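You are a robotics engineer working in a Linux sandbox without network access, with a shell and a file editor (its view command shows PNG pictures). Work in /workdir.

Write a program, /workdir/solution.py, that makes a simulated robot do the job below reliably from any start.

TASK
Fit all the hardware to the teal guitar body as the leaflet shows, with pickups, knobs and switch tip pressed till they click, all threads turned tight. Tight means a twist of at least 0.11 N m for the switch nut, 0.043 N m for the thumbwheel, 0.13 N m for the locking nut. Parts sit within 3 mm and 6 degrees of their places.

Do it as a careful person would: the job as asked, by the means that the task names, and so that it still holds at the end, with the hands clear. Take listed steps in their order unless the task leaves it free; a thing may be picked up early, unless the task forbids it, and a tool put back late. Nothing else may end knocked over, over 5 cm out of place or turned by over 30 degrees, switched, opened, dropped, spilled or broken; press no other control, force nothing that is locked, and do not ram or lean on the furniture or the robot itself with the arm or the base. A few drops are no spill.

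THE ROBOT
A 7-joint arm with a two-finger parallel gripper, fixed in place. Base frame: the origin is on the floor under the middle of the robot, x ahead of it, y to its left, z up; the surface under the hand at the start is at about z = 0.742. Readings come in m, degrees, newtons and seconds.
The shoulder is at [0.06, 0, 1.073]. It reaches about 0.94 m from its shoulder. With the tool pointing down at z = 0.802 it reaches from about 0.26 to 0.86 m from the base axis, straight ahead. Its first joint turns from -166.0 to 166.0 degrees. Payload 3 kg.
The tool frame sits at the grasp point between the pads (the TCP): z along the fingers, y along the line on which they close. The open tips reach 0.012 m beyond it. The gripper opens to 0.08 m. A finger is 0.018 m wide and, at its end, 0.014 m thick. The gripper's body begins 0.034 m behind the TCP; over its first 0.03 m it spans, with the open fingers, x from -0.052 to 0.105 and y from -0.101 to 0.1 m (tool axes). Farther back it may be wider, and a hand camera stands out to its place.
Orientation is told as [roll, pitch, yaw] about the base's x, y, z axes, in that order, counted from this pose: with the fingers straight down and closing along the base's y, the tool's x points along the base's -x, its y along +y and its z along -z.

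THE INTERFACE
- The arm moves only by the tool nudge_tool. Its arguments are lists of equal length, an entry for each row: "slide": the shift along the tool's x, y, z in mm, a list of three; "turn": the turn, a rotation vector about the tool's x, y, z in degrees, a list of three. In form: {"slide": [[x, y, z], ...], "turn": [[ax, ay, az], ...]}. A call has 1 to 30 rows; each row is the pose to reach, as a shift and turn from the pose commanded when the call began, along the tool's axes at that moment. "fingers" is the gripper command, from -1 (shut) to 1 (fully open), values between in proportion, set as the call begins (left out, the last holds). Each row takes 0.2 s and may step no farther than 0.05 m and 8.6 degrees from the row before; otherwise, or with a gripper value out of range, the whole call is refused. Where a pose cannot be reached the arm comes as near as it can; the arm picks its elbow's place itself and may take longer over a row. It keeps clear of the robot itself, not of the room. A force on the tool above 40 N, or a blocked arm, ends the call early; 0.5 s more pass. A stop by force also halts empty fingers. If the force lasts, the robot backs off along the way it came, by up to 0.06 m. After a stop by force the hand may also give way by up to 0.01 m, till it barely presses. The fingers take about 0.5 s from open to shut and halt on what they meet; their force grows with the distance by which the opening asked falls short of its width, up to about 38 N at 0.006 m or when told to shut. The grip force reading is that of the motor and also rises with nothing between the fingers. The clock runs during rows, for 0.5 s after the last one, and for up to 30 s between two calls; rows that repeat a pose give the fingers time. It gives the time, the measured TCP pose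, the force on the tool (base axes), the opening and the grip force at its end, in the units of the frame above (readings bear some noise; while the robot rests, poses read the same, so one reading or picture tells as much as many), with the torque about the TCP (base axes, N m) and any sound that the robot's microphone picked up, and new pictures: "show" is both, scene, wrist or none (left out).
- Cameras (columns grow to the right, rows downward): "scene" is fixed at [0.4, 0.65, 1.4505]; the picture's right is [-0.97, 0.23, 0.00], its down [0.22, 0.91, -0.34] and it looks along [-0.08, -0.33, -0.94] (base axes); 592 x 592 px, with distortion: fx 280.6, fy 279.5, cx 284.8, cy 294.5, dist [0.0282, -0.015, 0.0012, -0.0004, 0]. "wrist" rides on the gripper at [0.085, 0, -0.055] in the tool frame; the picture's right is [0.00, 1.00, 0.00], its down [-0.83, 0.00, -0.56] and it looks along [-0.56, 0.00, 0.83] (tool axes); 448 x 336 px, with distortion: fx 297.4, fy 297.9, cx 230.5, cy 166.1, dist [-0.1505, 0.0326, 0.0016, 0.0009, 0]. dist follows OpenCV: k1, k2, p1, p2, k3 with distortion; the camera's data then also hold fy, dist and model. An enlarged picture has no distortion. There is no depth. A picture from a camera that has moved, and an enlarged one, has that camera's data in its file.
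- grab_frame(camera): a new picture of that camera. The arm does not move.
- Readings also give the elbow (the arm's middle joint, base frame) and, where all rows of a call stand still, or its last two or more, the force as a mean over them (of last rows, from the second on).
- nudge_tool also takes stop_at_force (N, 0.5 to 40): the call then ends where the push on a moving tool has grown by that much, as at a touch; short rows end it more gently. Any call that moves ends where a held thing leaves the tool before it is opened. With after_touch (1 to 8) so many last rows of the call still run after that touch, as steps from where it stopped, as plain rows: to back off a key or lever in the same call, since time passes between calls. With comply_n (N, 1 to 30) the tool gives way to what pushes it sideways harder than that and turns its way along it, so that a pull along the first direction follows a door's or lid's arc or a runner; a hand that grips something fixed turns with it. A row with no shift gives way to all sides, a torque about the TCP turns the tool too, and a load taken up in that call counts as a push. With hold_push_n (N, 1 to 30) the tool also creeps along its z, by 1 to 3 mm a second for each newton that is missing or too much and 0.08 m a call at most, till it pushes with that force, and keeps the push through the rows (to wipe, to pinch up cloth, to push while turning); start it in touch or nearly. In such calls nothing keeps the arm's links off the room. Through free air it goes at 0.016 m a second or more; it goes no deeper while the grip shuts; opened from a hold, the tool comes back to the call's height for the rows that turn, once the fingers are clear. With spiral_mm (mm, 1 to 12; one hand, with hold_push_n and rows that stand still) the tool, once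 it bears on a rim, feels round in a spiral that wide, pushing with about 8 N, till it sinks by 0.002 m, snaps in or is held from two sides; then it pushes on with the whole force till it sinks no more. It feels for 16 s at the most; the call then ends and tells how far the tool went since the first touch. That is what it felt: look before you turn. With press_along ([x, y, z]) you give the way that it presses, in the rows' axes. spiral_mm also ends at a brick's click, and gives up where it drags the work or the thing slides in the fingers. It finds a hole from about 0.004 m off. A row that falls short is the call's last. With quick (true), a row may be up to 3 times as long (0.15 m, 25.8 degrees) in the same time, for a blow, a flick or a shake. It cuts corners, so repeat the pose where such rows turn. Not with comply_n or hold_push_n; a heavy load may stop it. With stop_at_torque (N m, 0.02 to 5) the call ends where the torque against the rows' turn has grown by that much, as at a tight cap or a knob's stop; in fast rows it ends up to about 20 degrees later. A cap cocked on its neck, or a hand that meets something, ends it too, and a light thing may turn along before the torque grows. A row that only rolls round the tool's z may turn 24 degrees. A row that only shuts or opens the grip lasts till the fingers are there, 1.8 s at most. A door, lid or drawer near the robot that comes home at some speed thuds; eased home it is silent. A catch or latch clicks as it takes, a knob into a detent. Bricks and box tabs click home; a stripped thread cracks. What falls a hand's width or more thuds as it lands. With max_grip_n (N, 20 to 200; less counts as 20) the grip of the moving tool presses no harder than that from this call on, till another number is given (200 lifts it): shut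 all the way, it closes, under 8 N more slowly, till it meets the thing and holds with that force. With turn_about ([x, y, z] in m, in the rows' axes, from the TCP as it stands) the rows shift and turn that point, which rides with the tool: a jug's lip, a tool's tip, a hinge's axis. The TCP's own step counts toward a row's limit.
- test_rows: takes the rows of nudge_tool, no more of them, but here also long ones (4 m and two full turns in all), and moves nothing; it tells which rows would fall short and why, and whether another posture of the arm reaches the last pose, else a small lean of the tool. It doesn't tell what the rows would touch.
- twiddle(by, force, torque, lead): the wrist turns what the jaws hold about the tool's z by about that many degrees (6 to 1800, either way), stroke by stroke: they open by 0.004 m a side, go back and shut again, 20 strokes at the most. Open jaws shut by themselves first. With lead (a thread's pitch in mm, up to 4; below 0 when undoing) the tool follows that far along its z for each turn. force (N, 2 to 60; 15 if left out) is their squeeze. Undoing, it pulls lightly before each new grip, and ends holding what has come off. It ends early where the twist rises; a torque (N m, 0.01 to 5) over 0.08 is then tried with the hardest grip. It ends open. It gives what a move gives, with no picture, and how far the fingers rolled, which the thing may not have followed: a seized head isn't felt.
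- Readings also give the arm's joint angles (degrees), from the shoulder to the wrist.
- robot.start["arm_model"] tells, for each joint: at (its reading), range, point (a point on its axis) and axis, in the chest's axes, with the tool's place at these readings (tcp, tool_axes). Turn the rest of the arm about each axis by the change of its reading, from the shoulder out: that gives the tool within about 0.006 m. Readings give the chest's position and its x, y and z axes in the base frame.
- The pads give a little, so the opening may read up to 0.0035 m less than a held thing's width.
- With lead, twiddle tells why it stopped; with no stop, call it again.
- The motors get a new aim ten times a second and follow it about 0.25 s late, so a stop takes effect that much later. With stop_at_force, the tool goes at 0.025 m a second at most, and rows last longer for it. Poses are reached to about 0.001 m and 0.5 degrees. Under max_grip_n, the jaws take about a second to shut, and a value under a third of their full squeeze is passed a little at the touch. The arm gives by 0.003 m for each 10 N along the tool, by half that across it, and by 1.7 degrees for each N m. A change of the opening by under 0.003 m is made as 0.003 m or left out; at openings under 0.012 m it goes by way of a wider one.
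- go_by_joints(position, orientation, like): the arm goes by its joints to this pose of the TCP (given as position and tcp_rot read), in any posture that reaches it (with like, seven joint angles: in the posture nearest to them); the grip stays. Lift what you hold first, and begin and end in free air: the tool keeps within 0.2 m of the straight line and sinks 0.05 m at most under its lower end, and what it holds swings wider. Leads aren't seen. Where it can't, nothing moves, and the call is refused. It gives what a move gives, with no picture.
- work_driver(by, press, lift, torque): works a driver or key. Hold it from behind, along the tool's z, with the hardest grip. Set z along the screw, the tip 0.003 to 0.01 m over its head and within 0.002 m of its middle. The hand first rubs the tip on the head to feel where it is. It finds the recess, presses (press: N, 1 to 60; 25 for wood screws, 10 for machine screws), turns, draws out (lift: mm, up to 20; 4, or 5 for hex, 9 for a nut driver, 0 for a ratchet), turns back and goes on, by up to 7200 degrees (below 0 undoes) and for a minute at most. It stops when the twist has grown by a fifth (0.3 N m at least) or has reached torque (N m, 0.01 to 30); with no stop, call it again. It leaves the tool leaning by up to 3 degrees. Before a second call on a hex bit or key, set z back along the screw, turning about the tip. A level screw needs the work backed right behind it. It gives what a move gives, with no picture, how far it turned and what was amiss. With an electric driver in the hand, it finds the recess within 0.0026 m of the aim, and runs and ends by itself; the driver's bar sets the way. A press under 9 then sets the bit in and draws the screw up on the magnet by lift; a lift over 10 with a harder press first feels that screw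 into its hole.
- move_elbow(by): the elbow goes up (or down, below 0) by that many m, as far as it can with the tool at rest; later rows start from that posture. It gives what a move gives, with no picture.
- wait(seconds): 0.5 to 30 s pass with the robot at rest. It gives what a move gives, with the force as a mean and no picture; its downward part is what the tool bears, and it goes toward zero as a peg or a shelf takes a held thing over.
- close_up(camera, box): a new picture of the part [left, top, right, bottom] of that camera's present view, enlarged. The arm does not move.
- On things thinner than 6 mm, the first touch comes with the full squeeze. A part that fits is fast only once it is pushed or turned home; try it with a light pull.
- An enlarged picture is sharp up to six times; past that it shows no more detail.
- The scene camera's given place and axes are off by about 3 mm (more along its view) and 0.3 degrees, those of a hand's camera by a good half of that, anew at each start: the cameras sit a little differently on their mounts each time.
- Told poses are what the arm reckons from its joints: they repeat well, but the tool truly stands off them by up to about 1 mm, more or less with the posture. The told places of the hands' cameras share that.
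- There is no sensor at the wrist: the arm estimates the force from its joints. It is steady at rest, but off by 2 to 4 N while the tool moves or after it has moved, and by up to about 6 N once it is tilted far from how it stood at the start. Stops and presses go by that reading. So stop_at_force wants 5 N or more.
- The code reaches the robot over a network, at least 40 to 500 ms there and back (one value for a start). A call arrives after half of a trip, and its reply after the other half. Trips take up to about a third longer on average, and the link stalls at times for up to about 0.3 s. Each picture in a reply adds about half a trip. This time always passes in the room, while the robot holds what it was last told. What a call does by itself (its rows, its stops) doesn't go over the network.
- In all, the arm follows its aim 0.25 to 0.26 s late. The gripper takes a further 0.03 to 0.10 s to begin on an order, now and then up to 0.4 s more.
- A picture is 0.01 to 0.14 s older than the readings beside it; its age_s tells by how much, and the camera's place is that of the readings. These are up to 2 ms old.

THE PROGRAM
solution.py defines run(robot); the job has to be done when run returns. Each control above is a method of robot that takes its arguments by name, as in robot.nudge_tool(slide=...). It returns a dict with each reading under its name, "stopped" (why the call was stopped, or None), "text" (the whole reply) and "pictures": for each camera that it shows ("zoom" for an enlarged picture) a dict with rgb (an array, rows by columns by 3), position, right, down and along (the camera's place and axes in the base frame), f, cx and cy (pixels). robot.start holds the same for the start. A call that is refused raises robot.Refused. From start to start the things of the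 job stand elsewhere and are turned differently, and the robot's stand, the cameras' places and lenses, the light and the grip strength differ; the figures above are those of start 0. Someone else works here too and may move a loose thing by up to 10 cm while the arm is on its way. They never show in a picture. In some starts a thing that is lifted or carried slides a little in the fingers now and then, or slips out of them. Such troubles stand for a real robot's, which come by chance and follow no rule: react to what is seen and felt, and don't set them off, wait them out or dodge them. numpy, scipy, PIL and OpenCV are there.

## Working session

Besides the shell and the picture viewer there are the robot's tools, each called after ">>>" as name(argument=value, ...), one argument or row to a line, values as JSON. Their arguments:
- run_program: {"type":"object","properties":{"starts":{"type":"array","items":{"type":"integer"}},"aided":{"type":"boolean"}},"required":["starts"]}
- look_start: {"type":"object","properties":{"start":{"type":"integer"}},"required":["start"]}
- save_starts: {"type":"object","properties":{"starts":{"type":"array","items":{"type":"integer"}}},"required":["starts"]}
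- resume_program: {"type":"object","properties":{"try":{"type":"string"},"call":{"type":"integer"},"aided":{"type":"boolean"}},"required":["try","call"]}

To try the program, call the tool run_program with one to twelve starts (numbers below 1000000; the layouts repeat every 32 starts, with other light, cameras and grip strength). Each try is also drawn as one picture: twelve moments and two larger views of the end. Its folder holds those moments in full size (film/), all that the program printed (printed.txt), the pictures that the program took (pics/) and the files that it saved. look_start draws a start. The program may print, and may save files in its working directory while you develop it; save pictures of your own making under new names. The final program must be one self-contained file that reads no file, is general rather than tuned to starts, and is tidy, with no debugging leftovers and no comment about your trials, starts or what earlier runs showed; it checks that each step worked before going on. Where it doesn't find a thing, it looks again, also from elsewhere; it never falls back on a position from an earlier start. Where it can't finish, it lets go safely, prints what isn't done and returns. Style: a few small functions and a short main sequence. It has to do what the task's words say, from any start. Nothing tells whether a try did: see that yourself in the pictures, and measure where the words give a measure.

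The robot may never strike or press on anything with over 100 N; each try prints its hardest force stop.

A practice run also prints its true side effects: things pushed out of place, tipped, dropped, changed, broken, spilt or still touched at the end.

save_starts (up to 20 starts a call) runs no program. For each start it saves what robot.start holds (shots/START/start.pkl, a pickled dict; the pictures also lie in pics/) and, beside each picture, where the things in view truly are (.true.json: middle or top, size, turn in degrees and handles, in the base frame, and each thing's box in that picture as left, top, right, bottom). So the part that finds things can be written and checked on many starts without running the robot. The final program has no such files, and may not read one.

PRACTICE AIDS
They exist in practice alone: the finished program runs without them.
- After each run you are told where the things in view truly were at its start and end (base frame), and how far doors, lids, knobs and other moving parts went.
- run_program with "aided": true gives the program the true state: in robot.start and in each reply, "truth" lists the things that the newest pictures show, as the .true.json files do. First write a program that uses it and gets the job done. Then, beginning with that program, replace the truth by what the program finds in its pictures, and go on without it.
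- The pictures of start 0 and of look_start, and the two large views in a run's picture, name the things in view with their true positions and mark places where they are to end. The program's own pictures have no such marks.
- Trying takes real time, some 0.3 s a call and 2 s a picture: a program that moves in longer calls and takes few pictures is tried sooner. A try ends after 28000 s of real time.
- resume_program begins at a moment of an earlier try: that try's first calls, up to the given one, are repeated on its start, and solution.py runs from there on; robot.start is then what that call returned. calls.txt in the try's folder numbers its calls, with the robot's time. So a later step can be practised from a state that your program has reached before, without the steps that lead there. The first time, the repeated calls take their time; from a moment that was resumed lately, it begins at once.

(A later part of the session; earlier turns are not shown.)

```bash
cd /workdir; wc -l src/*.py; ls dev; cat src/a_geo.py src/b_shape.py src/c_job.py
```

```text
   87 src/a_geo.py
  201 src/b_shape.py
   69 src/c_job.py
  151 src/d_fit.py
  116 src/e_find.py
  148 src/f_arm.py
  191 src/g_bench.py
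  167 src/h_look.py
  261 src/i_grasp.py
  145 src/j_fit.py
 1536 total
alltruth.pkl
alltruth.py
base.py
bodies.pkl
build.py
data.py
dry.py
e1.py
e2.py
ed.py
g_arm.py
g_arm0.py
g_body.py
g_find.py
g_fit.py
g_geo.py
g_parts.py
g_shape.py
g_view.py
gather1.py
gather2.py
gather3.py
harness.py
lg.py
lib.py
m1.py
m2.py
m3.py
m4.py
m5.py
m6.py
m7.py
mk.sh
model_tool.py
mont.py
mounts.pkl
mv.py
old
om.py
rb.py
resume_lib.py
st.py
t1.py
t10.py
t11.py
t12.py
t13.py
t14.py
t15.py
t16.py
t17.py
t18.py
t19.py
t2.py
t20.py
t21.py
t22.py
t23.py
t24.py
t25.py
t26.py
t27.py
t28.py
t3.py
t4.py
t5.py
t6.py
t7.py
t8.py
t9.py
truth.py
x1.py
x2.py
x3.py
x4.py
x5.py
x_dog.py
x_lib.py
"""Fits the hardware to the teal guitar body in the leaflet's order.

Parts are found by matching their shapes to the edges in hand-camera pictures. Lengths are in millimetres, angles
in degrees, and poses are 4x4 matrices in the body's frame: z up from its top, x to its tail, y to the leaflet.
"""
import collections
import functools

import cv2
import numpy as np
from scipy import ndimage
from scipy.spatial.transform import Rotation

X, Y, Z = np.eye(3)
DOWN = np.diag([-1.0, 1.0, -1.0])


class Trouble(Exception):
    """A step that could not be done."""


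# ---------------------------------------------------------------- geometry

def unit(v):
    v = np.asarray(v, float)
    return v / np.maximum(np.linalg.norm(v, axis=-1, keepdims=True), 1e-9)


def turn(vector):
    """Rotation matrix of a rotation vector."""
    return Rotation.from_rotvec(vector, degrees=True).as_matrix()


def turn_vector(matrix):
    return Rotation.from_matrix(matrix).as_rotvec(degrees=True)


def angle(a, b):
    return np.degrees(np.arccos(np.clip(np.dot(unit(a), unit(b)), -1, 1)))


def swing(a, b):
    """Rotation vector of the shortest turn from direction a to direction b."""
    return unit(np.cross(a, b)) * angle(a, b)


def heading(v):
    return np.degrees(np.arctan2(v[1], v[0]))


def wrapped(degrees):
    return (degrees + 180) % 360 - 180


def upright(yaw):
    """The tool's rotation with the fingers straight down."""
    return turn(Z * yaw) @ DOWN


def pose(position=(0, 0, 0), rotation=np.eye(3)):
    out = np.eye(4)
    out[:3, :3], out[:3, 3] = rotation, position
    return out


def inverse(frame):
    return pose(-frame[:3, :3].T @ frame[:3, 3], frame[:3, :3].T)


def apply(frame, points):
    return np.asarray(points, float) @ frame[:3, :3].T + frame[:3, 3]


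def shifted(frame, by):
    return pose(frame[:3, 3] + by, frame[:3, :3])


def apart(a, b):
    return np.linalg.norm(a[:3, 3] - b[:3, 3])


def near(a, b, millimetres, degrees):
    return apart(a, b) < millimetres and np.linalg.norm(turn_vector(a[:3, :3].T @ b[:3, :3])) < degrees


def grid(*axes):
    return np.stack(np.meshgrid(*axes, indexing="ij"), -1).reshape(-1, len(axes))


# ---------------------------------------------------------------- shapes

def contour(core, radius, step):
    """Points and outward normals round a rectangle (half sizes: core) whose corners are rounded."""
    arcs = max(2, int(np.ceil(radius * np.pi / 2 / step)))
    spots, normals = [], []
    for quarter, corner in enumerate(np.array([(1, 1), (-1, 1), (-1, -1), (1, -1)]) * core):
        for a in (quarter + (np.arange(arcs) + 0.5) / arcs) * np.pi / 2:
            spots.append(corner)
            normals.append((np.cos(a), np.sin(a)))
        normal = np.round([np.cos((quarter + 1) * np.pi / 2), np.sin((quarter + 1) * np.pi / 2)])
        side = np.array([-normal[1], normal[0]]) * 2 * core
        count = int(np.ceil(np.abs(side).sum() / step))
        for share in (np.arange(count) + 0.5) / max(count, 1):
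            spots.append(corner + side * share)
            normals.append(normal)
    return np.pad(spots, ((0, 0), (0, 1))), np.pad(normals, ((0, 0), (0, 1)))


class Shape:
    """Convex blocks with marks on them. An edge point has a place, a direction and two face normals."""

    def __init__(self, step):
        self.step, self.blocks = step, []
        self.edges, self.smooth = np.zeros((0, 4, 3)), np.zeros(0, bool)

    @property
    def points(self):
        return self.edges[:, 0]

    def size(self):
        return np.ptp(self.points, axis=0)

    def inner(self):
        """Some points just inside the outline."""
        rim = self.points[(self.edges[:, 2] != self.edges[:, 3]).any(1) & ~self.smooth]
        rim = rim[np.linspace(0, len(rim) - 1, 31).astype(int)]
        return rim - 2 * unit(rim * (1, 1, 0.3))

    @property
    def round(self):
        return self.size[1] < 1.1 * self.size[0]

    def add(self, frame, places, along, first, second, smooth=False):
        rows = np.stack(np.broadcast_arrays(places, along, first, second), 1) @ frame[:3, :3].T
        rows[:, 0] += frame[:3, 3]
        self.edges = np.r_[self.edges, rows]
        self.smooth = np.r_[self.smooth, np.full(len(rows), smooth)]
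        return self

    def block(self, profile, core=(0, 0)):
        """A body whose section is a rounded rectangle; profile lists (corner radius, height) upwards."""
        profile, core = np.array(profile, float), np.array(core, float)
        faces = np.r_[[(0, -1)], unit(np.diff(profile, axis=0)[:, ::-1] * (1, -1)), [(0, 1)]]
        for (radius, height), below, above in zip(profile, faces, faces[1:]):
            spots, out = contour(core, radius, self.step)
            self.add(pose(), spots + out * radius + Z * height, np.cross(Z, out),
                     out * below[0] + Z * below[1], out * above[0] + Z * above[1])
        widest = profile[:, 0].max()
        low, high = profile[profile[:, 0] == widest, 1][[0, -1]]
        count = int((high - low) / self.step + 0.5)
        heights = low + (high - low) * (np.arange(count)[:, None] + 0.5) / max(count, 1)
        for a in (np.arange(48) + 0.5) * 7.5:
            out, before, after = (turn(Z * (a + d)) @ X for d in (0, -3.75, 3.75))
            self.add(pose(), np.sign(out) * np.r_[core, 0] + out * widest + heights * Z, Z, before, after, True)
        self.blocks.append((pose(), core, widest, profile[0, 1], profile[-1, 1]))
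        return self

    def mark(self, radius, at, below=False, core=(0, 0)):
        """An outline on a flat face: a hole's rim, a cap, a screw."""
        spots, out = contour(np.array(core, float), radius, self.step)
        return self.add(pose(at, DOWN if below else np.eye(3)), spots + out * radius, np.cross(Z, out), Z, Z)

    def line(self, start, end, first, second, smooth=False):
        start, end = np.array(start, float), np.array(end, float)
        count = int(np.ceil(np.linalg.norm(end - start) / self.step))
        places = start + (end - start) * (np.arange(count)[:, None] + 0.5) / count
        return self.add(pose(), places, unit(end - start), first, second, smooth)

    def box(self, frame, margin):
        """Corners of the box round the shape."""
        return apply(frame, grid(*zip(self.points.min(0) - margin, self.points.max(0) + margin)))

    def distance(self, points):
        """Signed distance of points from the blocks."""
        nearest = np.full(points.shape[:-1], 500.0)
        for back, core, radius, low, high in self.blocks:
            local = apply(back, points)
            beyond = np.abs(local[..., :2]) - core
            side = np.linalg.norm(np.maximum(beyond, 0), axis=-1) + np.minimum(beyond.max(-1), 0) - radius
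            end = np.abs(local[..., 2] - (low + high) / 2) - (high - low) / 2
            gap = np.hypot(np.maximum(side, 0), np.maximum(end, 0)) + np.minimum(np.maximum(side, end), 0)
            nearest = np.minimum(nearest, gap)
        return nearest

    def hides(self, points, eye):
        """Which points lie behind the blocks, seen from the eye."""
        rays, gone, hidden = unit(eye - points), np.ones(len(points)), np.zeros(len(points), bool)
        for _ in range(10):
            gap = self.distance(points + rays * gone[:, None])
            hidden |= gap < -0.35
            gone += np.abs(gap) + 0.8
        return hidden

    def facing(self, eyes):
        """Which edge points show from each of these eyes, if nothing is in the way."""
        first, second = (eyes @ self.edges[:, k].T > (self.edges[:, k] * self.points).sum(1) for k in (2, 3))
        return np.where(self.smooth, first ^ second, first | second)


def rod(diameter, low, high, top=0.0, bottom=0.0):
    """Profile of a cylinder with chamfers."""
    radius = diameter / 2
    corners = [(radius - bottom, low), (radius, low + bottom), (radius, high - top), (radius - top, high)]
    return list(dict.fromkeys(corners))


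def cylinder(diameter, height, cap=0.0, bore=0.0):
    shape = Shape(max(0.5, diameter / 36)).block(rod(diameter, -height / 2, height / 2, 0.6, 0.6))
    if cap:
        shape.mark(cap / 2, Z * height / 2)
    return shape.mark(bore / 2, -Z * height / 2, below=True) if bore else shape


def telltale(shape, bore):
    """What tells a part's top from its bottom: the mouth of its blind bore, or what stands on its main block."""
    sign, (_, _, _, low, high) = Shape(0.3), shape.blocks[0]
    if bore:
        return sign.mark(bore / 2, Z * low, below=True)
    above = (shape.points[:, 2] > high + 0.2) & ~shape.smooth
    sign.blocks = shape.blocks
    return sign.add(pose(), *shape.edges[above].transpose(1, 0, 2))


def slab(width, length, radius, low, high):
    return Shape(1.2).block([(radius, low), (radius, high)], (width / 2 - radius, length / 2 - radius))


def pickup(width, length, pitch):
    shape = slab(width, length, 5, -13, 13)
    for k in range(6):
        shape.mark(2.1, (0, (k - 2.5) * pitch, 13.3))
    return shape


def ring(width, length, inner_width, inner_length):
    return slab(width, length, 3, -2.5, 2.5).mark(4, Z * 2.5, core=(inner_width / 2 - 4, inner_length / 2 - 4))


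def bridge():
    shape = slab(13, 88, 5, -6.5, 2.5)
    for end in (-1, 1):
        shape.mark(2.4, (0, 37 * end, 2.5)).mark(2.4, (0, 37 * end, -6.5), below=True)
    for y in (np.arange(6) - 2.5) * 10.4:
        shape.line((0, y - 4.4, 6.5), (0, y + 4.4, 6.5), unit((1, 0, 1)), unit((-1, 0, 1)))
        for side in (-1, 1):
            slope = unit((side, 0, 1))
            shape.line((3.9 * side, y - 4.4, 2.5), (3.9 * side, y + 4.4, 2.5), Z, slope)
            for end in (-1, 1):
                shape.line((3.9 * side, y + 4.4 * end, 2.5), (0, y + 4.4 * end, 6.5), Y * end, slope)
    shape.blocks.append((pose(), np.array([0, 29.2]), 1.2, 2.5, 6.5))
    return shape


def tailpiece():
    shape = slab(18, 102, 7.8, -7.5, 0.5)
    arch = [np.array((8.5 * np.cos(a), 0, 0.5 + 7 * np.sin(a))) for a in np.linspace(0, np.pi, 13)]
    faces = [unit(np.cross(Y, b - a)) for a, b in zip(arch, arch[1:])]
    for end in (-1, 1):
        shape.mark(4.1, (0, 41 * end, 0.5)).mark(4.1, (0, 41 * end, -7.5), below=True)
        shape.line(arch[0] + Y * 28.6 * end, arch[-1] + Y * 28.6 * end, Y * end, Y * end)
        for a, b, face in zip(arch, arch[1:], faces):
            shape.line(a + Y * 28.6 * end, b + Y * 28.6 * end, Y * end, face)
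    for spot, before, after in zip(arch[1:], faces, faces[1:]):
        shape.line(spot - Y * 28.6, spot + Y * 28.6, before, after, True)
    shape.blocks.append((inverse(pose((0, 0, 0.5), turn(X * 90))), np.array([1.5, 0]), 6.6, -28.6, 28.6))
    return shape


def peg(*profiles):
    return functools.reduce(Shape.block, profiles, Shape(0.5))


def cavity(width, length):
    return Shape(1.0).mark(3, (0, 0, 0), core=(width / 2 - 3, length / 2 - 3))


def pads(opening):
    """The edges of the finger pads that the hand camera sees."""
    shape = Shape(0.5)
    lines = [((8.83, 1, 9.8), (8.83, 13, 9.8)), ((8.83, 1, -5.4), (8.83, 7, -5.4)),
             ((-8.6, 1, -5.5), (-8.6, 7, -5.5)), ((9.05, 9.35, -4.5), (9.05, 9.35, 8)),
             ((8.95, 14.28, -4.5), (8.95, 14.28, 8)), ((-8.55, 0, -5), (-8.55, 0, -1))]
    for side in (-1, 1):
        for ends in (np.array(lines) + Y * opening / 2) * (1, side, 1):
            shape.line(*ends, X, -Z)
    return shape


# ---------------------------------------------------------------- the job

# colour: warmth, greenness and brightness; lift: the TCP's height over the part's middle in a plain grasp;
# bore: the hole that tells the lower end from the upper one
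Kind = collections.namedtuple("Kind", "shape colour lift bore", defaults=[0])
BRASS, AMBER, BLACK = (0.70, 0.19, 5.3), (0.92, 0.17, 5.0), (0.02, 0, 4.35)
CHROME, CREAM, TEAL = (0.06, 0, 5.1), (0.21, 0.06, 5.48), (-0.23, 0.2, 5.25)
KINDS = {
    "thumbwheel": Kind(cylinder(19, 6, 4.5, 4.5), BRASS, 9),
    "spacer": Kind(cylinder(15, 10, 7.9, 7.9), BLACK, 9),
    "tailpiece": Kind(tailpiece(), CHROME, 7),
    "locking nut": Kind(cylinder(18, 14), CHROME, 13, 6.5),
    "bridge": Kind(bridge(), (0.18, 0.02, 5.0), 8),
    "bridge pickup": Kind(pickup(35, 85, 10.45), BLACK, 17),
    "neck pickup": Kind(pickup(30, 68, 9.85), CHROME, 17),
    "large ring": Kind(ring(49, 101, 36.1, 86.1), CREAM, 10),
    "small ring": Kind(ring(44, 84, 31.1, 69.1), CREAM, 10),
    "washer": Kind(Shape(0.9).block(rod(33, -0.8, 0.8, 0.5)).mark(6.2, Z * 0.8), CREAM, 9),
    "switch nut": Kind(cylinder(19, 7, 12.7, 12.7), CHROME, 9.5),
    "switch tip": Kind(cylinder(10.4, 17), AMBER, 11, 4.4),
    "volume knob": Kind(cylinder(25, 14.5, 14.9), AMBER, 10, 6.5),
    "tone knob": Kind(cylinder(25, 14.5, 14.9), BLACK, 10, 6.5)}

Seat = collections.namedtuple("Seat", "shape spot")
POSTS = [Seat(peg(rod(3.88, 2, 18.6, 1), rod(9.05, 0, 2)), (66, y, 0)) for y in (37, -37)]
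STUDS = [Seat(peg(rod(5.96, 18.2, 28.2, 1), rod(7, 0, 18.2)), (115, y, 0)) for y in (41, -41)]
CAVITIES = [Seat(cavity(36, 86), (15.3, 0, 0)), Seat(cavity(31, 69), (-74.7, 0, 0))]
SWITCH = Seat(peg(rod(3.82, 16, 24.3, 1), rod(6, 7.9, 16), rod(10, 6.6, 7.9), rod(11.5, 0, 6.6)), (-128.8, -88, 0))
POTS = [Seat(peg(rod(5.95, 2.6, 13.8, 1)), (x, y, 0))
        for x, y in ((11.1, 87.7), (57, 109.7), (108.9, 112.7), (154.8, 85.8))]

# heights of the part's middle: as it passes the top of its seat, where it has come down, and when it is home
Step = collections.namedtuple("Step", "name seats action over touch home")
STEPS = [
    *(Step("thumbwheel", [post], "screw", 21.6, 9.5, 5.0) for post in POSTS),
    *(Step("spacer", [stud], "lay", 33.2, 5.0, 5.0) for stud in STUDS),
    Step("tailpiece", STUDS, "lay", 35.7, 17.4, 17.4),
    *(Step("locking nut", [stud], "screw", 35.2, 31.4, 25.2) for stud in STUDS),
    Step("bridge", POSTS, "lay", 25.1, 14.5, 14.5),
    Step("bridge pickup", CAVITIES[:1], "press", 13.0, -1.3, -2.8),
    Step("neck pickup", CAVITIES[1:], "press", 13.0, -1.3, -2.8),
    Step("large ring", CAVITIES[:1], "lay", 13.0, 4.9, 2.5),
    Step("small ring", CAVITIES[1:], "lay", 13.0, 4.9, 2.5),
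    Step("washer", [SWITCH], "lay", 25.1, 5.6, 0.8),
    Step("switch nut", [SWITCH], "screw", 27.8, 11.6, 5.1),
    Step("switch tip", [SWITCH], "press", 35.8, 29.0, 27.6),
    *(Step("volume knob", [pot], "press", 21.0, 12.3, 10.8) for pot in POTS[::2]),
    *(Step("tone knob", [pot], "press", 21.0, 12.3, 10.8) for pot in POTS[1::2])]

BODY_TOP, TABLE, CAVITY_FLOOR = 783.5, -43.5, -15.5
OUTLINE = np.array([
    (183, 102), (166, 123), (150, 135), (125, 144), (104, 147), (62, 140), (0, 109), (-29, 100), (-50, 102),
    (-103, 121), (-124, 122), (-142, 117), (-156, 107), (-159, 96), (-154, 87), (-132, 69), (-130, 55), (-139, 43),
    (-165, 27), (-169, -30), (-155, -44), (-152, -54), (-162, -67), (-191, -84), (-192, -99), (-174, -117),
    (-149, -124), (-125, -124), (-62, -102), (-33, -100), (-9, -108), (31, -135), (59, -144), (103, -145),
    (143, -133), (162, -117), (176, -96), (195, -28), (199, 7), (197, 53)], float)
# what the hand keeps out of, as x range, y range and the heights at the front and the back:
# the two leaflets, the valves and their rack, the tray's rim, the mat, the wall
KEEP_OUT = [((-213, 211), (163, 280), (TABLE, 243)), ((-720, -437), (163, 280), (TABLE, 243)),
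            ((-620, -478), (68, 112), (66, 66)), ((-620, -438), (41, 110), (-19, -19)),
            ((-427, -419), (-143, -17), (-12, -12)), ((-206, 206), (-153, 153), (-41, -41)),
            ((-720, 720), (328, 380), (600, 600))]
# the outline of the two boards that the parts are laid out on, and roughly where they lie
BOARD, BOARD_SPOTS = Shape(3.0).mark(1, (0, 0, 0), core=(69, 151)), [(290, 0, -36.5), (-290, 0, -36.5)]
# the stretches of the bench that are searched, and a free place on the body to set a part down
PATCHES = [(320, -55), (320, 165), (-320, 165), (-320, -55), (0, -55), (0, 60), (-540, -55), (540, -55), (540, 165)]
REST = np.array([72.0, -100.0, 0.0])
```

```bash
cd /workdir; cat src/d_fit.py src/e_find.py src/f_arm.py
```

```text
# ---------------------------------------------------------------- fitting shapes to pictures

COARSE = (1.5, 1.2, 1, 0.8, 0.6, 0.5)
FINE = (0.7, 0.5, 0.4, 0.3, 0.25, 0.2, 0.15, 0.12)
# how far a fit may leave its guess, as three shifts and three turns
FLAT, FREE = (20, 20, 1, 0.02, 0.02, 9), (3, 3, 3, 10, 10, 10)


def lookup(image, pixels):
    """Bilinear samples of an image at an array of pixel positions."""
    flat = pixels.reshape(-1, 2).astype(np.float32)
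    padded = np.resize(flat, (len(flat) // 1024 + 1, 1024, 2))
    values = cv2.remap(image, padded, None, cv2.INTER_LINEAR, borderMode=cv2.BORDER_REPLICATE)
    return values.reshape((-1,) + image.shape[2:])[:len(flat)].reshape(pixels.shape[:-1] + image.shape[2:])


class View:
    """An undistorted picture and its camera's pose. Each screen is a cloud of points that blocks the sight."""

    def __init__(self, picture, frame, screens=()):
        self.rgb, self.frame, self.eye = picture["rgb"], frame, frame[:3, 3]
        self.f, self.centre = picture["f"], np.array([picture["cx"], picture["cy"]])
        self.clear = np.pad(np.ones(np.subtract(self.rgb.shape[:2], 8), np.uint8), 4)
        for pixels, depth in map(self.project, screens):
            if (depth > 20).any():
                cv2.fillConvexPoly(self.clear, cv2.convexHull(np.int32(pixels[depth > 20])), 0)

    def project(self, points):
        local = (points - self.eye) @ self.frame[:3, :3]
        depth = np.maximum(local[..., 2], 1.0)
        return self.centre + self.f * local[..., :2] / depth[..., None], depth

    def sees(self, points):
        return lookup(self.clear, self.project(points)[0]) > 0

    def colour(self, points):
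        """The median warmth, greenness and brightness at these points."""
        logs = np.log(lookup(self.rgb, self.project(points)[0]) + 25.0)
        return np.median(logs @ [(1, -0.5, 0), (0, 1, 1), (-1, -0.5, 0)], axis=-2)


def slopes(view, blur):
    """Gradients of the log colours, scaled so that a step reads as its height."""
    smooth = cv2.GaussianBlur(np.log(view.rgb.astype(np.float32) + 25), (0, 0), blur) * (blur * 2.5 / 8)
    return cv2.Sobel(smooth, -1, 1, 0), cv2.Sobel(smooth, -1, 0, 1)


def visible(shape, frame, view):
    eye = apply(inverse(frame), view.eye)
    edges = shape.edges[shape.facing(eye[None])[0]]
    if len(shape.blocks) > 1 or not shape.round:
        edges = edges[~shape.hides(edges[:, 0], eye)]
    return edges[view.sees(apply(frame, edges[:, 0]))]


def match(edges, frame, view, reach):
    """For each edge point: its place, the way across it, how far off the picture's edge is, and how clear."""
    points = apply(frame, edges[:, 0])
    across = unit(np.cross(points - view.eye, edges[:, 1] @ frame[:3, :3].T))
    pixels = view.project(points)[0]
    normal = view.project(points + across)[0] - pixels
    scale, normal = np.linalg.norm(normal, axis=1) + 1e-6, unit(normal)[:, None]
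    spread = np.clip(reach * scale.mean(), 0.8, 20)
    steps = np.arange(-int(2.5 * spread) - 2, int(2.5 * spread) + 3)
    gx, gy = (lookup(g, pixels[:, None] + normal * steps[:, None]) for g in slopes(view, 1.0 if spread < 6 else 2.0))
    with_edge = np.linalg.norm(gx * normal[..., :1] + gy * normal[..., 1:], axis=-1)
    against = np.linalg.norm(gx * normal[..., 1:] - gy * normal[..., :1], axis=-1)[:, 1:-1]
    left, middle, right = with_edge[:, :-2], with_edge[:, 1:-1], with_edge[:, 2:]
    peak = (middle > left) & (middle >= right)
    offsets = steps[1:-1] + 0.5 * peak * (left - right) / np.minimum(left - 2 * middle + right, -1e-9)
    strength = np.maximum(middle - 1.5 * against - 0.03, 0)
    weights = peak * strength / (strength + 0.1) * np.exp(-offsets ** 2 / 2 / spread ** 2)
    best = np.arange(len(points)), weights.argmax(1)
    return points, across, offsets[best] / scale, weights[best]


def refine(shape, frame, views, reaches, give, prior=None):
    """Fit a pose to the pictures' edges; give is how far it may leave the prior (three shifts, three turns).

    Returns the share of the shape's edges that the pictures bear out, and the pose."""
    prior = frame if prior is None else prior
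    stiffness = np.r_[1 / np.square(give), np.full(3 * len(views), 1 / 0.25 ** 2)]
    drifts, support = np.zeros((len(views), 3)), []
    for stage, reach in enumerate(reaches):
        if stage % 3 == 0:
            shown = [visible(shape, frame, view) for view in views]
        state = np.r_[frame[:3, 3] - prior[:3, 3], turn_vector(frame[:3, :3] @ prior[:3, :3].T), drifts.ravel()]
        matrix, pull, support = np.diag(stiffness), -stiffness * state, []
        for k, (view, edges) in enumerate(zip(views, shown)):
            if len(edges) < 8:
                continue
            points, across, offsets, weights = match(edges, shifted(frame, drifts[k]), view, reach)
            rows = np.zeros((len(points), len(state)))
            rows[:, :3] = rows[:, 6 + 3 * k:9 + 3 * k] = across
            rows[:, 3:6] = np.radians(np.cross(points - frame[:3, 3], across))
            weighted = rows.T * weights * min(1, 60 / len(points)) / (0.5 * reach) ** 2
            matrix, pull = matrix + weighted @ rows, pull + weighted @ offsets
            support.extend(weights)
        step = np.linalg.solve(matrix, pull)
        frame = pose(frame[:3, 3] + step[:3], turn(step[3:6]) @ frame[:3, :3])
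        drifts += step[6:].reshape(-1, 3)
    return (float(np.mean(support)) if support else 0.0), frame


def slide(shape, frame, views, spans, step):
    """The shift within these spans that lays the shape on the most edges."""
    shifts = grid(*(np.arange(-int(s / step), int(s / step) + 1) * step for s in spans))
    total = -1e-6 * np.linalg.norm(shifts, axis=1)
    for view in views:
        edges = visible(shape, frame, view)
        edges = edges[::len(edges) // 100 + 1]
        if len(edges) < 8:
            continue
        points = apply(frame, edges[:, 0])
        pixels, depth = view.project(points)
        along = unit(view.project(points + edges[:, 1] @ frame[:3, :3].T)[0] - pixels)
        spots = view.project(points + shifts[:, None])[0]
        gx, gy = (lookup(g, spots) for g in slopes(view, round(max(1.0, 0.55 * step * view.f / depth.mean()), 1)))
        strength = np.linalg.norm(gx * along[:, 1:] - gy * along[:, :1], axis=-1)
        strength = np.maximum(strength - np.linalg.norm(gx * along[:, :1] + gy * along[:, 1:], axis=-1), 0)
        total += (strength / (strength + 0.15)).mean(1)
    return shifted(frame, shifts[total.argmax()])


def best(fits):
    return max(fits, key=lambda fit: fit[0])


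def likeness(kind, frames, views, cast):
    """For each pose: how well the colour just inside the outline suits the kind of part, from 0 to 1."""
    points = np.array([apply(frame, kind.shape.inner) for frame in frames])
    shown = np.array([view.sees(points).mean(1) > 0.8 for view in views])
    misfit = np.sum(((np.array([view.colour(points) for view in views]) - cast - kind.colour) / (0.3, 0.13, 0.75)) ** 2, -1)
    return (shown / (1 + misfit ** 2)).sum(0) / np.maximum(shown.sum(0), 1)


def right_way_up(kind, frame, views):
    """The pose, turned over if the pictures show the part's underside at what was taken for its top."""
    sign, middle = telltale(kind.shape, kind.bore), sum(kind.shape.blocks[0][3:]) / 2

    def evidence(way):
        if not len(sign.edges):
            return way[2, 2]
        facing = [view for view in views if angle(view.eye - way[:3, 3], way[:3, 2] * (-1 if kind.bore else 1)) < 77]
        support = refine(sign, way, facing, (0.4, 0.3, 0.25), (0.3, 0.3, 0.3, 0.1, 0.1, 0.1))[0]
        return support - (0.3 if kind.bore else 0.12) if facing else 0

    return max(frame, frame @ pose(2 * Z * middle, DOWN), key=evidence)


# ---------------------------------------------------------------- searching for parts

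CELL, LAYER, LAYERS = 1.25, 2.5, 20
ROUND_LEANS = [(0, 0), (20, 0), (40, 0), (62, 0), (90, 0)]
LONG_LEANS = [(0, 0), (20, 0), (-20, 0), (0, 11), (0, -11), (90, 0), (-90, 0)]


def flatten(views, corner, cells):
    """Edge directions (as doubled angles) that pictures from one eye show on a level plane, and where they show it."""
    steps = (np.arange(2 * cells) - 0.5) * CELL / 2
    plane = (corner + grid(steps, steps, [0])).reshape(2 * cells, -1, 3)
    field = np.zeros(plane.shape, np.float32)
    for view in views:
        pixels, depth = view.project(plane)
        rgb = cv2.GaussianBlur(view.rgb, (0, 0), np.clip(0.2 * view.f / depth.mean(), 0.1, 4))
        smooth = cv2.GaussianBlur(np.log(lookup(rgb, pixels).astype(np.float32) + 25), (0, 0), 1.0)
        gy, gx = cv2.Sobel(smooth, -1, 1, 0), cv2.Sobel(smooth, -1, 0, 1)
        xx, yy, xy = (np.einsum("ijk,ijk->ij", a, b) for a, b in ((gx, gx), (gy, gy), (gx, gy)))
        field += np.dstack([yy - xx, -2 * xy, xx + yy + 0.2]) * (lookup(view.clear, pixels) / (xx + yy + 0.2))[..., None]
    return cv2.resize(field / np.maximum(field[..., 2:], 1), (cells, cells), interpolation=cv2.INTER_AREA)


@functools.lru_cache(maxsize=None)
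def templates(shape, lean):
    """For each heading of a leaning shape: its rotation, its middle's height, and edge points with their directions."""
    tilt, dip = lean
    yaws = range(0, 360, 360 // (1 + tilt // 5)) if shape.round else range(0, 180, 5)
    eyes, out = grid((-110, 110), (-110, 110), [350]), []
    for yaw in yaws:
        rotation = turn(Z * yaw) @ turn(X * dip) @ turn(Y * tilt)
        edges = shape.edges[np.nonzero(shape.facing(eyes @ rotation))[1], :2] @ rotation.T
        edges = edges[np.abs(edges[:, 1, 2]) < 0.7]
        bins = np.round(np.arctan2(edges[:, 1, 1], edges[:, 1, 0]) * 8 / np.pi).astype(int) % 8
        order = np.argsort(bins, kind="stable")
        shares = np.cumsum(np.bincount(bins)[bins[order]] ** -0.6)
        picks = order[np.searchsorted(shares, (np.arange(80) + 0.5) / 80 * shares[-1])]
        out.append((rotation, -(shape.points @ rotation[2]).min(), edges[picks, 0], bins[picks]))
    return out


class Volume:
    """The edges on which pictures from several eyes agree, in level layers above a square of the floor."""

    def __init__(self, groups, centre, half, floor):
        self.groups, self.corner = groups, np.r_[np.subtract(centre, half), floor]
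        cells = 2 * int(half / CELL)
        total = np.zeros((LAYERS, cells, cells, 3), np.float32)
        for views in groups:
            field, eye = flatten(views, self.corner + Z * 15, cells), views[0].eye - self.corner
            for k, scale in enumerate((eye[2] - np.arange(LAYERS) * LAYER) / (eye[2] - 15)):
                total[k] += cv2.warpAffine(field, np.c_[np.eye(2) * scale, eye[1::-1] / CELL * (1 - scale)], (cells, cells))
        self.edges = (total[..., 0] + 1j * total[..., 1]) / np.maximum(total[..., 2], min(len(groups), 2.5))
        self.strength = {shrink: self.by_direction(shrink) for shrink in (1, 2)}

    def by_direction(self, shrink):
        cells = self.edges.shape[1] // shrink
        edges = self.edges.reshape(LAYERS, cells, shrink, cells, shrink).mean((2, 4))
        edges = np.pad(edges, ((1, 12), (0, 0), (0, 0))).ravel()
        return [np.int16(np.maximum((edges * 1j ** (-k / 2)).real, -0.3) * 100) for k in range(8)]

    def ridges(self):
        """Points on the clear edges."""
        strength = np.abs(self.edges)
        cells = np.argwhere(strength.max(0) > 0.62)
        return self.corner + np.c_[cells * CELL, strength.argmax(0)[tuple(cells.T)] * LAYER]

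    def propose(self, shape, lean, count):
        """The poses at which a leaning shape best matches the edges, each with its score."""
        shrink = 1 if shape.round else 2
        cell, cells, options = CELL * shrink, self.edges.shape[1] // shrink, templates(shape, lean)
        top, choice = np.zeros((2, 8 * cells * cells), np.int16)
        for k, (_, height, points, bins) in enumerate(options):
            spots = np.round((points + Z * height) / (cell, cell, LAYER)).astype(int)
            total = np.zeros_like(top)
            for start, direction in zip(np.maximum((spots + (0, 0, 1)) @ (cells, 1, cells * cells), 0), bins):
                total += self.strength[shrink][direction][start:start + len(top)]
            choice[total > top] = k
            np.maximum(top, total, out=top)
        top, choice = top.reshape(8, cells, cells), choice.reshape(8, cells, cells)
        level, score = top.argmax(0), top.max(0)
        peaks = np.argwhere((score == ndimage.maximum_filter(score, 9)) & (score > 800))
        for i, j in peaks[np.argsort(-score[tuple(peaks.T)])[:count]]:
            rotation, height = options[choice[level[i, j], i, j]][:2]
            place = (i + 0.5) * cell - CELL / 2, (j + 0.5) * cell - CELL / 2, level[i, j] * LAYER + height
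            yield score[i, j] / 8000, pose(self.corner + place, rotation)

    def showing(self, shape, frame):
        """From each eye, the picture that shows most of a shape."""
        corners = np.r_[shape.box(frame, 0), shape.box(frame, 8)]
        shown = [best((view.sees(corners).sum(), view) for view in views) for views in self.groups]
        return [view for count, view in shown if count > 7]

    def find(self, kind, cast, count):
        """Likely poses of a kind of part at so many places, each with its score."""
        shape, views, guesses = kind.shape, sum(self.groups, []), []
        for lean in ROUND_LEANS if shape.round else LONG_LEANS:
            guesses += self.propose(shape, lean, 8 * count)
        if not guesses:
            return []
        scores, frames = zip(*guesses)
        scores, places, fits = scores * likeness(kind, frames, views, cast), [], []
        for k in np.argsort(-scores):
            place = next((place for place in places if apart(place[0][1], frames[k]) < 9), None)
            if place:
                place.append((scores[k], frames[k]))
            elif len(places) < count and scores[k] > max(0.1, 0.4 * scores.max()):
                places.append([(scores[k], frames[k])])
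        for place in places:
            views = self.showing(shape, place[0][1])
            support, frame = best(refine(shape, frame, views, COARSE, FREE)
                                  for score, frame in place[:6] if score > 0.6 * place[0][0])
            if len(views) > 1:
                fits.append((support * likeness(kind, [frame], views, cast)[0] ** 0.5, frame))
        return fits


# ---------------------------------------------------------------- the arm

LENS = pose((85, 0, -55), np.array([[0, 1, 0], [-0.8273, 0, -0.5618], [-0.5618, 0, 0.8273]]).T)
PALM = np.r_[grid((-22, 0, 22), np.linspace(-101, 101, 21), [-34]),
             grid((-31, 31), np.linspace(-101, 101, 11), (-60, -90, -120)),
             grid((-52, -40), (-40, -20, 0, 20, 40), (-43, -85)),
             grid((40, 60, 80, 97), (-16, 0, 16), [-46]), grid([107], (-16, 0, 16), (-70, -90)),
             grid((-50, 50), (-50, 50), (-160, -220))]


def finger_points(inner, outer):
    """Points on the fingers, over the way their pads sweep between two openings."""
    side = np.r_[grid(np.linspace(-8, 8, 6), np.linspace(inner / 2 + 1, outer / 2 + 13, 8), [12]),
                 grid((-9, 9), np.linspace(inner / 2, outer / 2 + 14, 7), (9, -4)),
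                 grid((-9, 0, 9), [outer / 2 + 14], [4]), grid((-9, 0, 9), [outer / 2 + 22], [-12]),
                 grid((-9, 0, 9), [outer / 2 + 28], [-22])]
    return np.r_[side, side * (1, -1, 1)]


class Arm:
    """The robot's controls, with poses told in a frame of choice."""

    def __init__(self, robot):
        start = robot.start
        self.robot, self.optics = robot, start["pictures"]["wrist"]
        self.origin, self.mount, self.clicks = pose(), LENS, 0
        self.shoulder = (start["chest position"] + np.dot(start["arm_model"]["point"][0], start["chest axes"])) * 1000
        self.note(start)

    def note(self, reply):
        rotation = Rotation.from_euler("xyz", reply["tcp_rot"], degrees=True).as_matrix() @ DOWN
        self.tool = inverse(self.origin) @ pose(np.array(reply["position"]) * 1000, rotation)
        self.width, (swivel, roll, self.wrist) = reply["grip_width"] * 1000, reply["joint angles"][2::2]
        self.wound_up = abs(swivel) > 40 or abs(roll) > 120
        self.stopped, heard = reply["stopped"] or "", str(reply.get("heard"))
        self.clicks += heard.count("click") + heard.count("snap") - heard.count("pop")

    def rebase(self, frame):
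        """Tell poses in this frame from now on."""
        back = inverse(frame)
        self.origin, self.tool, self.shoulder = self.origin @ frame, back @ self.tool, apply(back, self.shoulder)

    def posture(self, tool, wrist=-45.0):
        """Position, lean and yaw of a tool pose, the yaw unwrapped for a last joint near this angle."""
        lean = swing(-Z, tool[:3, 2])
        yaw, azimuth = heading(-(turn(-lean) @ tool[:3, 0])), heading(tool[:3, 3] - self.shoulder)
        return np.r_[tool[:3, 3], lean, azimuth - wrist + wrapped(yaw - azimuth + wrist)]

    def joints(self, tool):
        """For a tool pose with the elbow straight up: the wrist's distance from the shoulder and its three angles."""
        fingers = tool[:3, 2]
        forearm = knuckle = tool[:3, 3] - 207 * fingers - self.shoulder
        for _ in range(4):
            crank = unit(forearm - fingers * (forearm @ fingers))
            wrist = knuckle - 88 * crank
            stretch, side = np.linalg.norm(wrist), unit((-wrist[1], wrist[0], 0))
            droop = np.arccos(min((stretch ** 2 + 393 ** 2 - 327 ** 2) / (2 * stretch * 393), 1)) + 0.211
            forearm = np.cos(droop) * wrist + np.sin(droop) * np.cross(side, wrist)
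        twist = self.posture(tool)[6] - heading(tool[:3, 3] - self.shoulder)
        return (stretch, heading((fingers @ unit(np.cross(side, forearm)), fingers @ side)), angle(forearm, fingers),
                wrapped(heading((-crank @ tool[:3, 0], crank @ tool[:3, 1])) + twist) - twist)

    def overreach(self, tool):
        """By how much a pose is too far, too near or too twisted for the arm; below 0 where it is none of these."""
        stretch, roll, bend, spin = self.joints(tool)
        return max(stretch - 711, 280 - stretch, min(abs(roll) - 105, 50), 2 * (8 - bend), 2 * (abs(spin + 45) - 155))

    def path(self, goals, pace):
        """Poses in small steps from the present one through the goals."""
        poses, start = [], self.posture(self.tool, self.wrist)
        for end in map(self.posture, goals):
            span = end - start
            count = int(max(np.linalg.norm(span[:3]) / pace, (np.linalg.norm(span[3:6]) + abs(span[6])) / 8)) + 1
            poses += [pose(q[:3], turn(q[3:6]) @ upright(q[6])) for q in np.linspace(start, end, count + 1)[1:]]
            start = end
        return poses

    def rows(self, poses, opening=None, **options):
        if opening is not None:
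            options["fingers"] = float(np.clip(opening / 40 - 1, -1, 1))
        steps = [inverse(self.tool) @ step for step in poses]
        self.note(self.robot.nudge_tool(slide=[step[:3, 3].tolist() for step in steps],
                                        turn=[turn_vector(step[:3, :3]).tolist() for step in steps], **options))

    def move(self, *goals, pace=45.0, rest=1, **options):
        """Go through these poses, so many millimetres a row; tells whether the last was reached."""
        poses = self.path(goals, pace)
        poses += poses[-1:] * rest
        for first in range(0, len(poses), 28):
            rows = poses[first:first + 28]
            self.rows(rows if near(self.tool, rows[0], 49, 8.5) else [poses[first - 1]] + rows, **options)
            if self.stopped:
                return False
            if not near(self.tool, rows[-1], 1.2, 1):
                self.rows([self.tool])
            if not near(self.tool, rows[-1], 25, 6):
                return False
        return near(self.tool, goals[-1], 4, 3)

    def rise(self, by, **options):
        return self.move(shifted(self.tool, Z * by), **{"pace": 12, "rest": 0, **options})

    def perch(self):
        """A pose high over the body in which the arm is at ease."""
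        ahead = unit((np.array([60, 0, 0]) - self.shoulder) * (1, 1, 0))
        return pose(self.shoulder * (1, 1, 0) + 540 * ahead + 150 * Z, upright(heading(ahead)))

    def unwind(self):
        """Go by the joints to the perch, with the elbow straight above the line of the arm."""
        goal = self.origin @ self.perch()
        azimuth, angles = heading(goal[:3, 3]), Rotation.from_matrix(goal[:3, :3] @ DOWN).as_euler("xyz", degrees=True)
        self.note(self.robot.go_by_joints(position=(goal[:3, 3] / 1000).tolist(), orientation=angles.tolist(),
                                          like=[azimuth, 15, 0, 125, 0, 40, wrapped(azimuth - angles[2])]))

    def feel(self):
        """Feel round for the hole under a part that has landed on a rim, then take the push off."""
        self.rows([self.tool], hold_push_n=10, spiral_mm=2.5)
        self.rows([shifted(self.tool, Z * 3)])

    def grip(self, opening):
        self.rows([self.tool], opening)

    def roll(self, by, sink, opening):
        """Set the fingers, then turn the upright tool clockwise about its axis as it sinks."""
        start, count = self.tool, int(abs(by) / 23) + 1
        shares = np.r_[0, 0, np.linspace(0, 1, count + 1)]
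        self.rows([start @ pose(Z * sink * share, turn(Z * by * share)) for share in shares], opening)

    def shoot(self, points, screens=()):
        """An enlarged picture that takes in these points."""
        local = apply(inverse(self.tool @ self.mount), points)
        rays, lens = np.clip(local[:, :2] / np.maximum(local[:, 2:], 1), -1, 1), self.optics
        bend = np.polyval([lens["dist"][1], lens["dist"][0], 1], np.minimum((rays ** 2).sum(1, keepdims=True), 1.5))
        spots, size = (lens["cx"], lens["cy"]) + lens["f"] * rays * bend, np.array(lens["rgb"].shape[1::-1])
        low = np.clip(spots.min(0), 0, size - 40)
        box = np.r_[low, np.clip(spots.max(0), low + 40, size)]
        picture = self.robot.close_up(camera="wrist", box=box.tolist())["pictures"]["zoom"]
        axes = self.origin[:3, :3].T @ np.c_[picture["right"], picture["down"], picture["along"]]
        tool = pose(self.tool[:3, 3], Rotation.from_matrix(axes @ LENS[:3, :3].T).as_matrix())
        fingers = [apply(tool, grid((-10, 10), (self.width / 2 + np.array([-1, 30])) * side, (13, -37))) for side in (-1, 1)]
        return View(picture, tool @ self.mount, fingers + list(screens))

    def shoot_hand(self, points):
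        """The same for points in the tool's frame, and told in that frame."""
        view = self.shoot(apply(self.tool, points))
        return View(dict(rgb=view.rgb, f=view.f, cx=view.centre[0], cy=view.centre[1]), self.mount)
```

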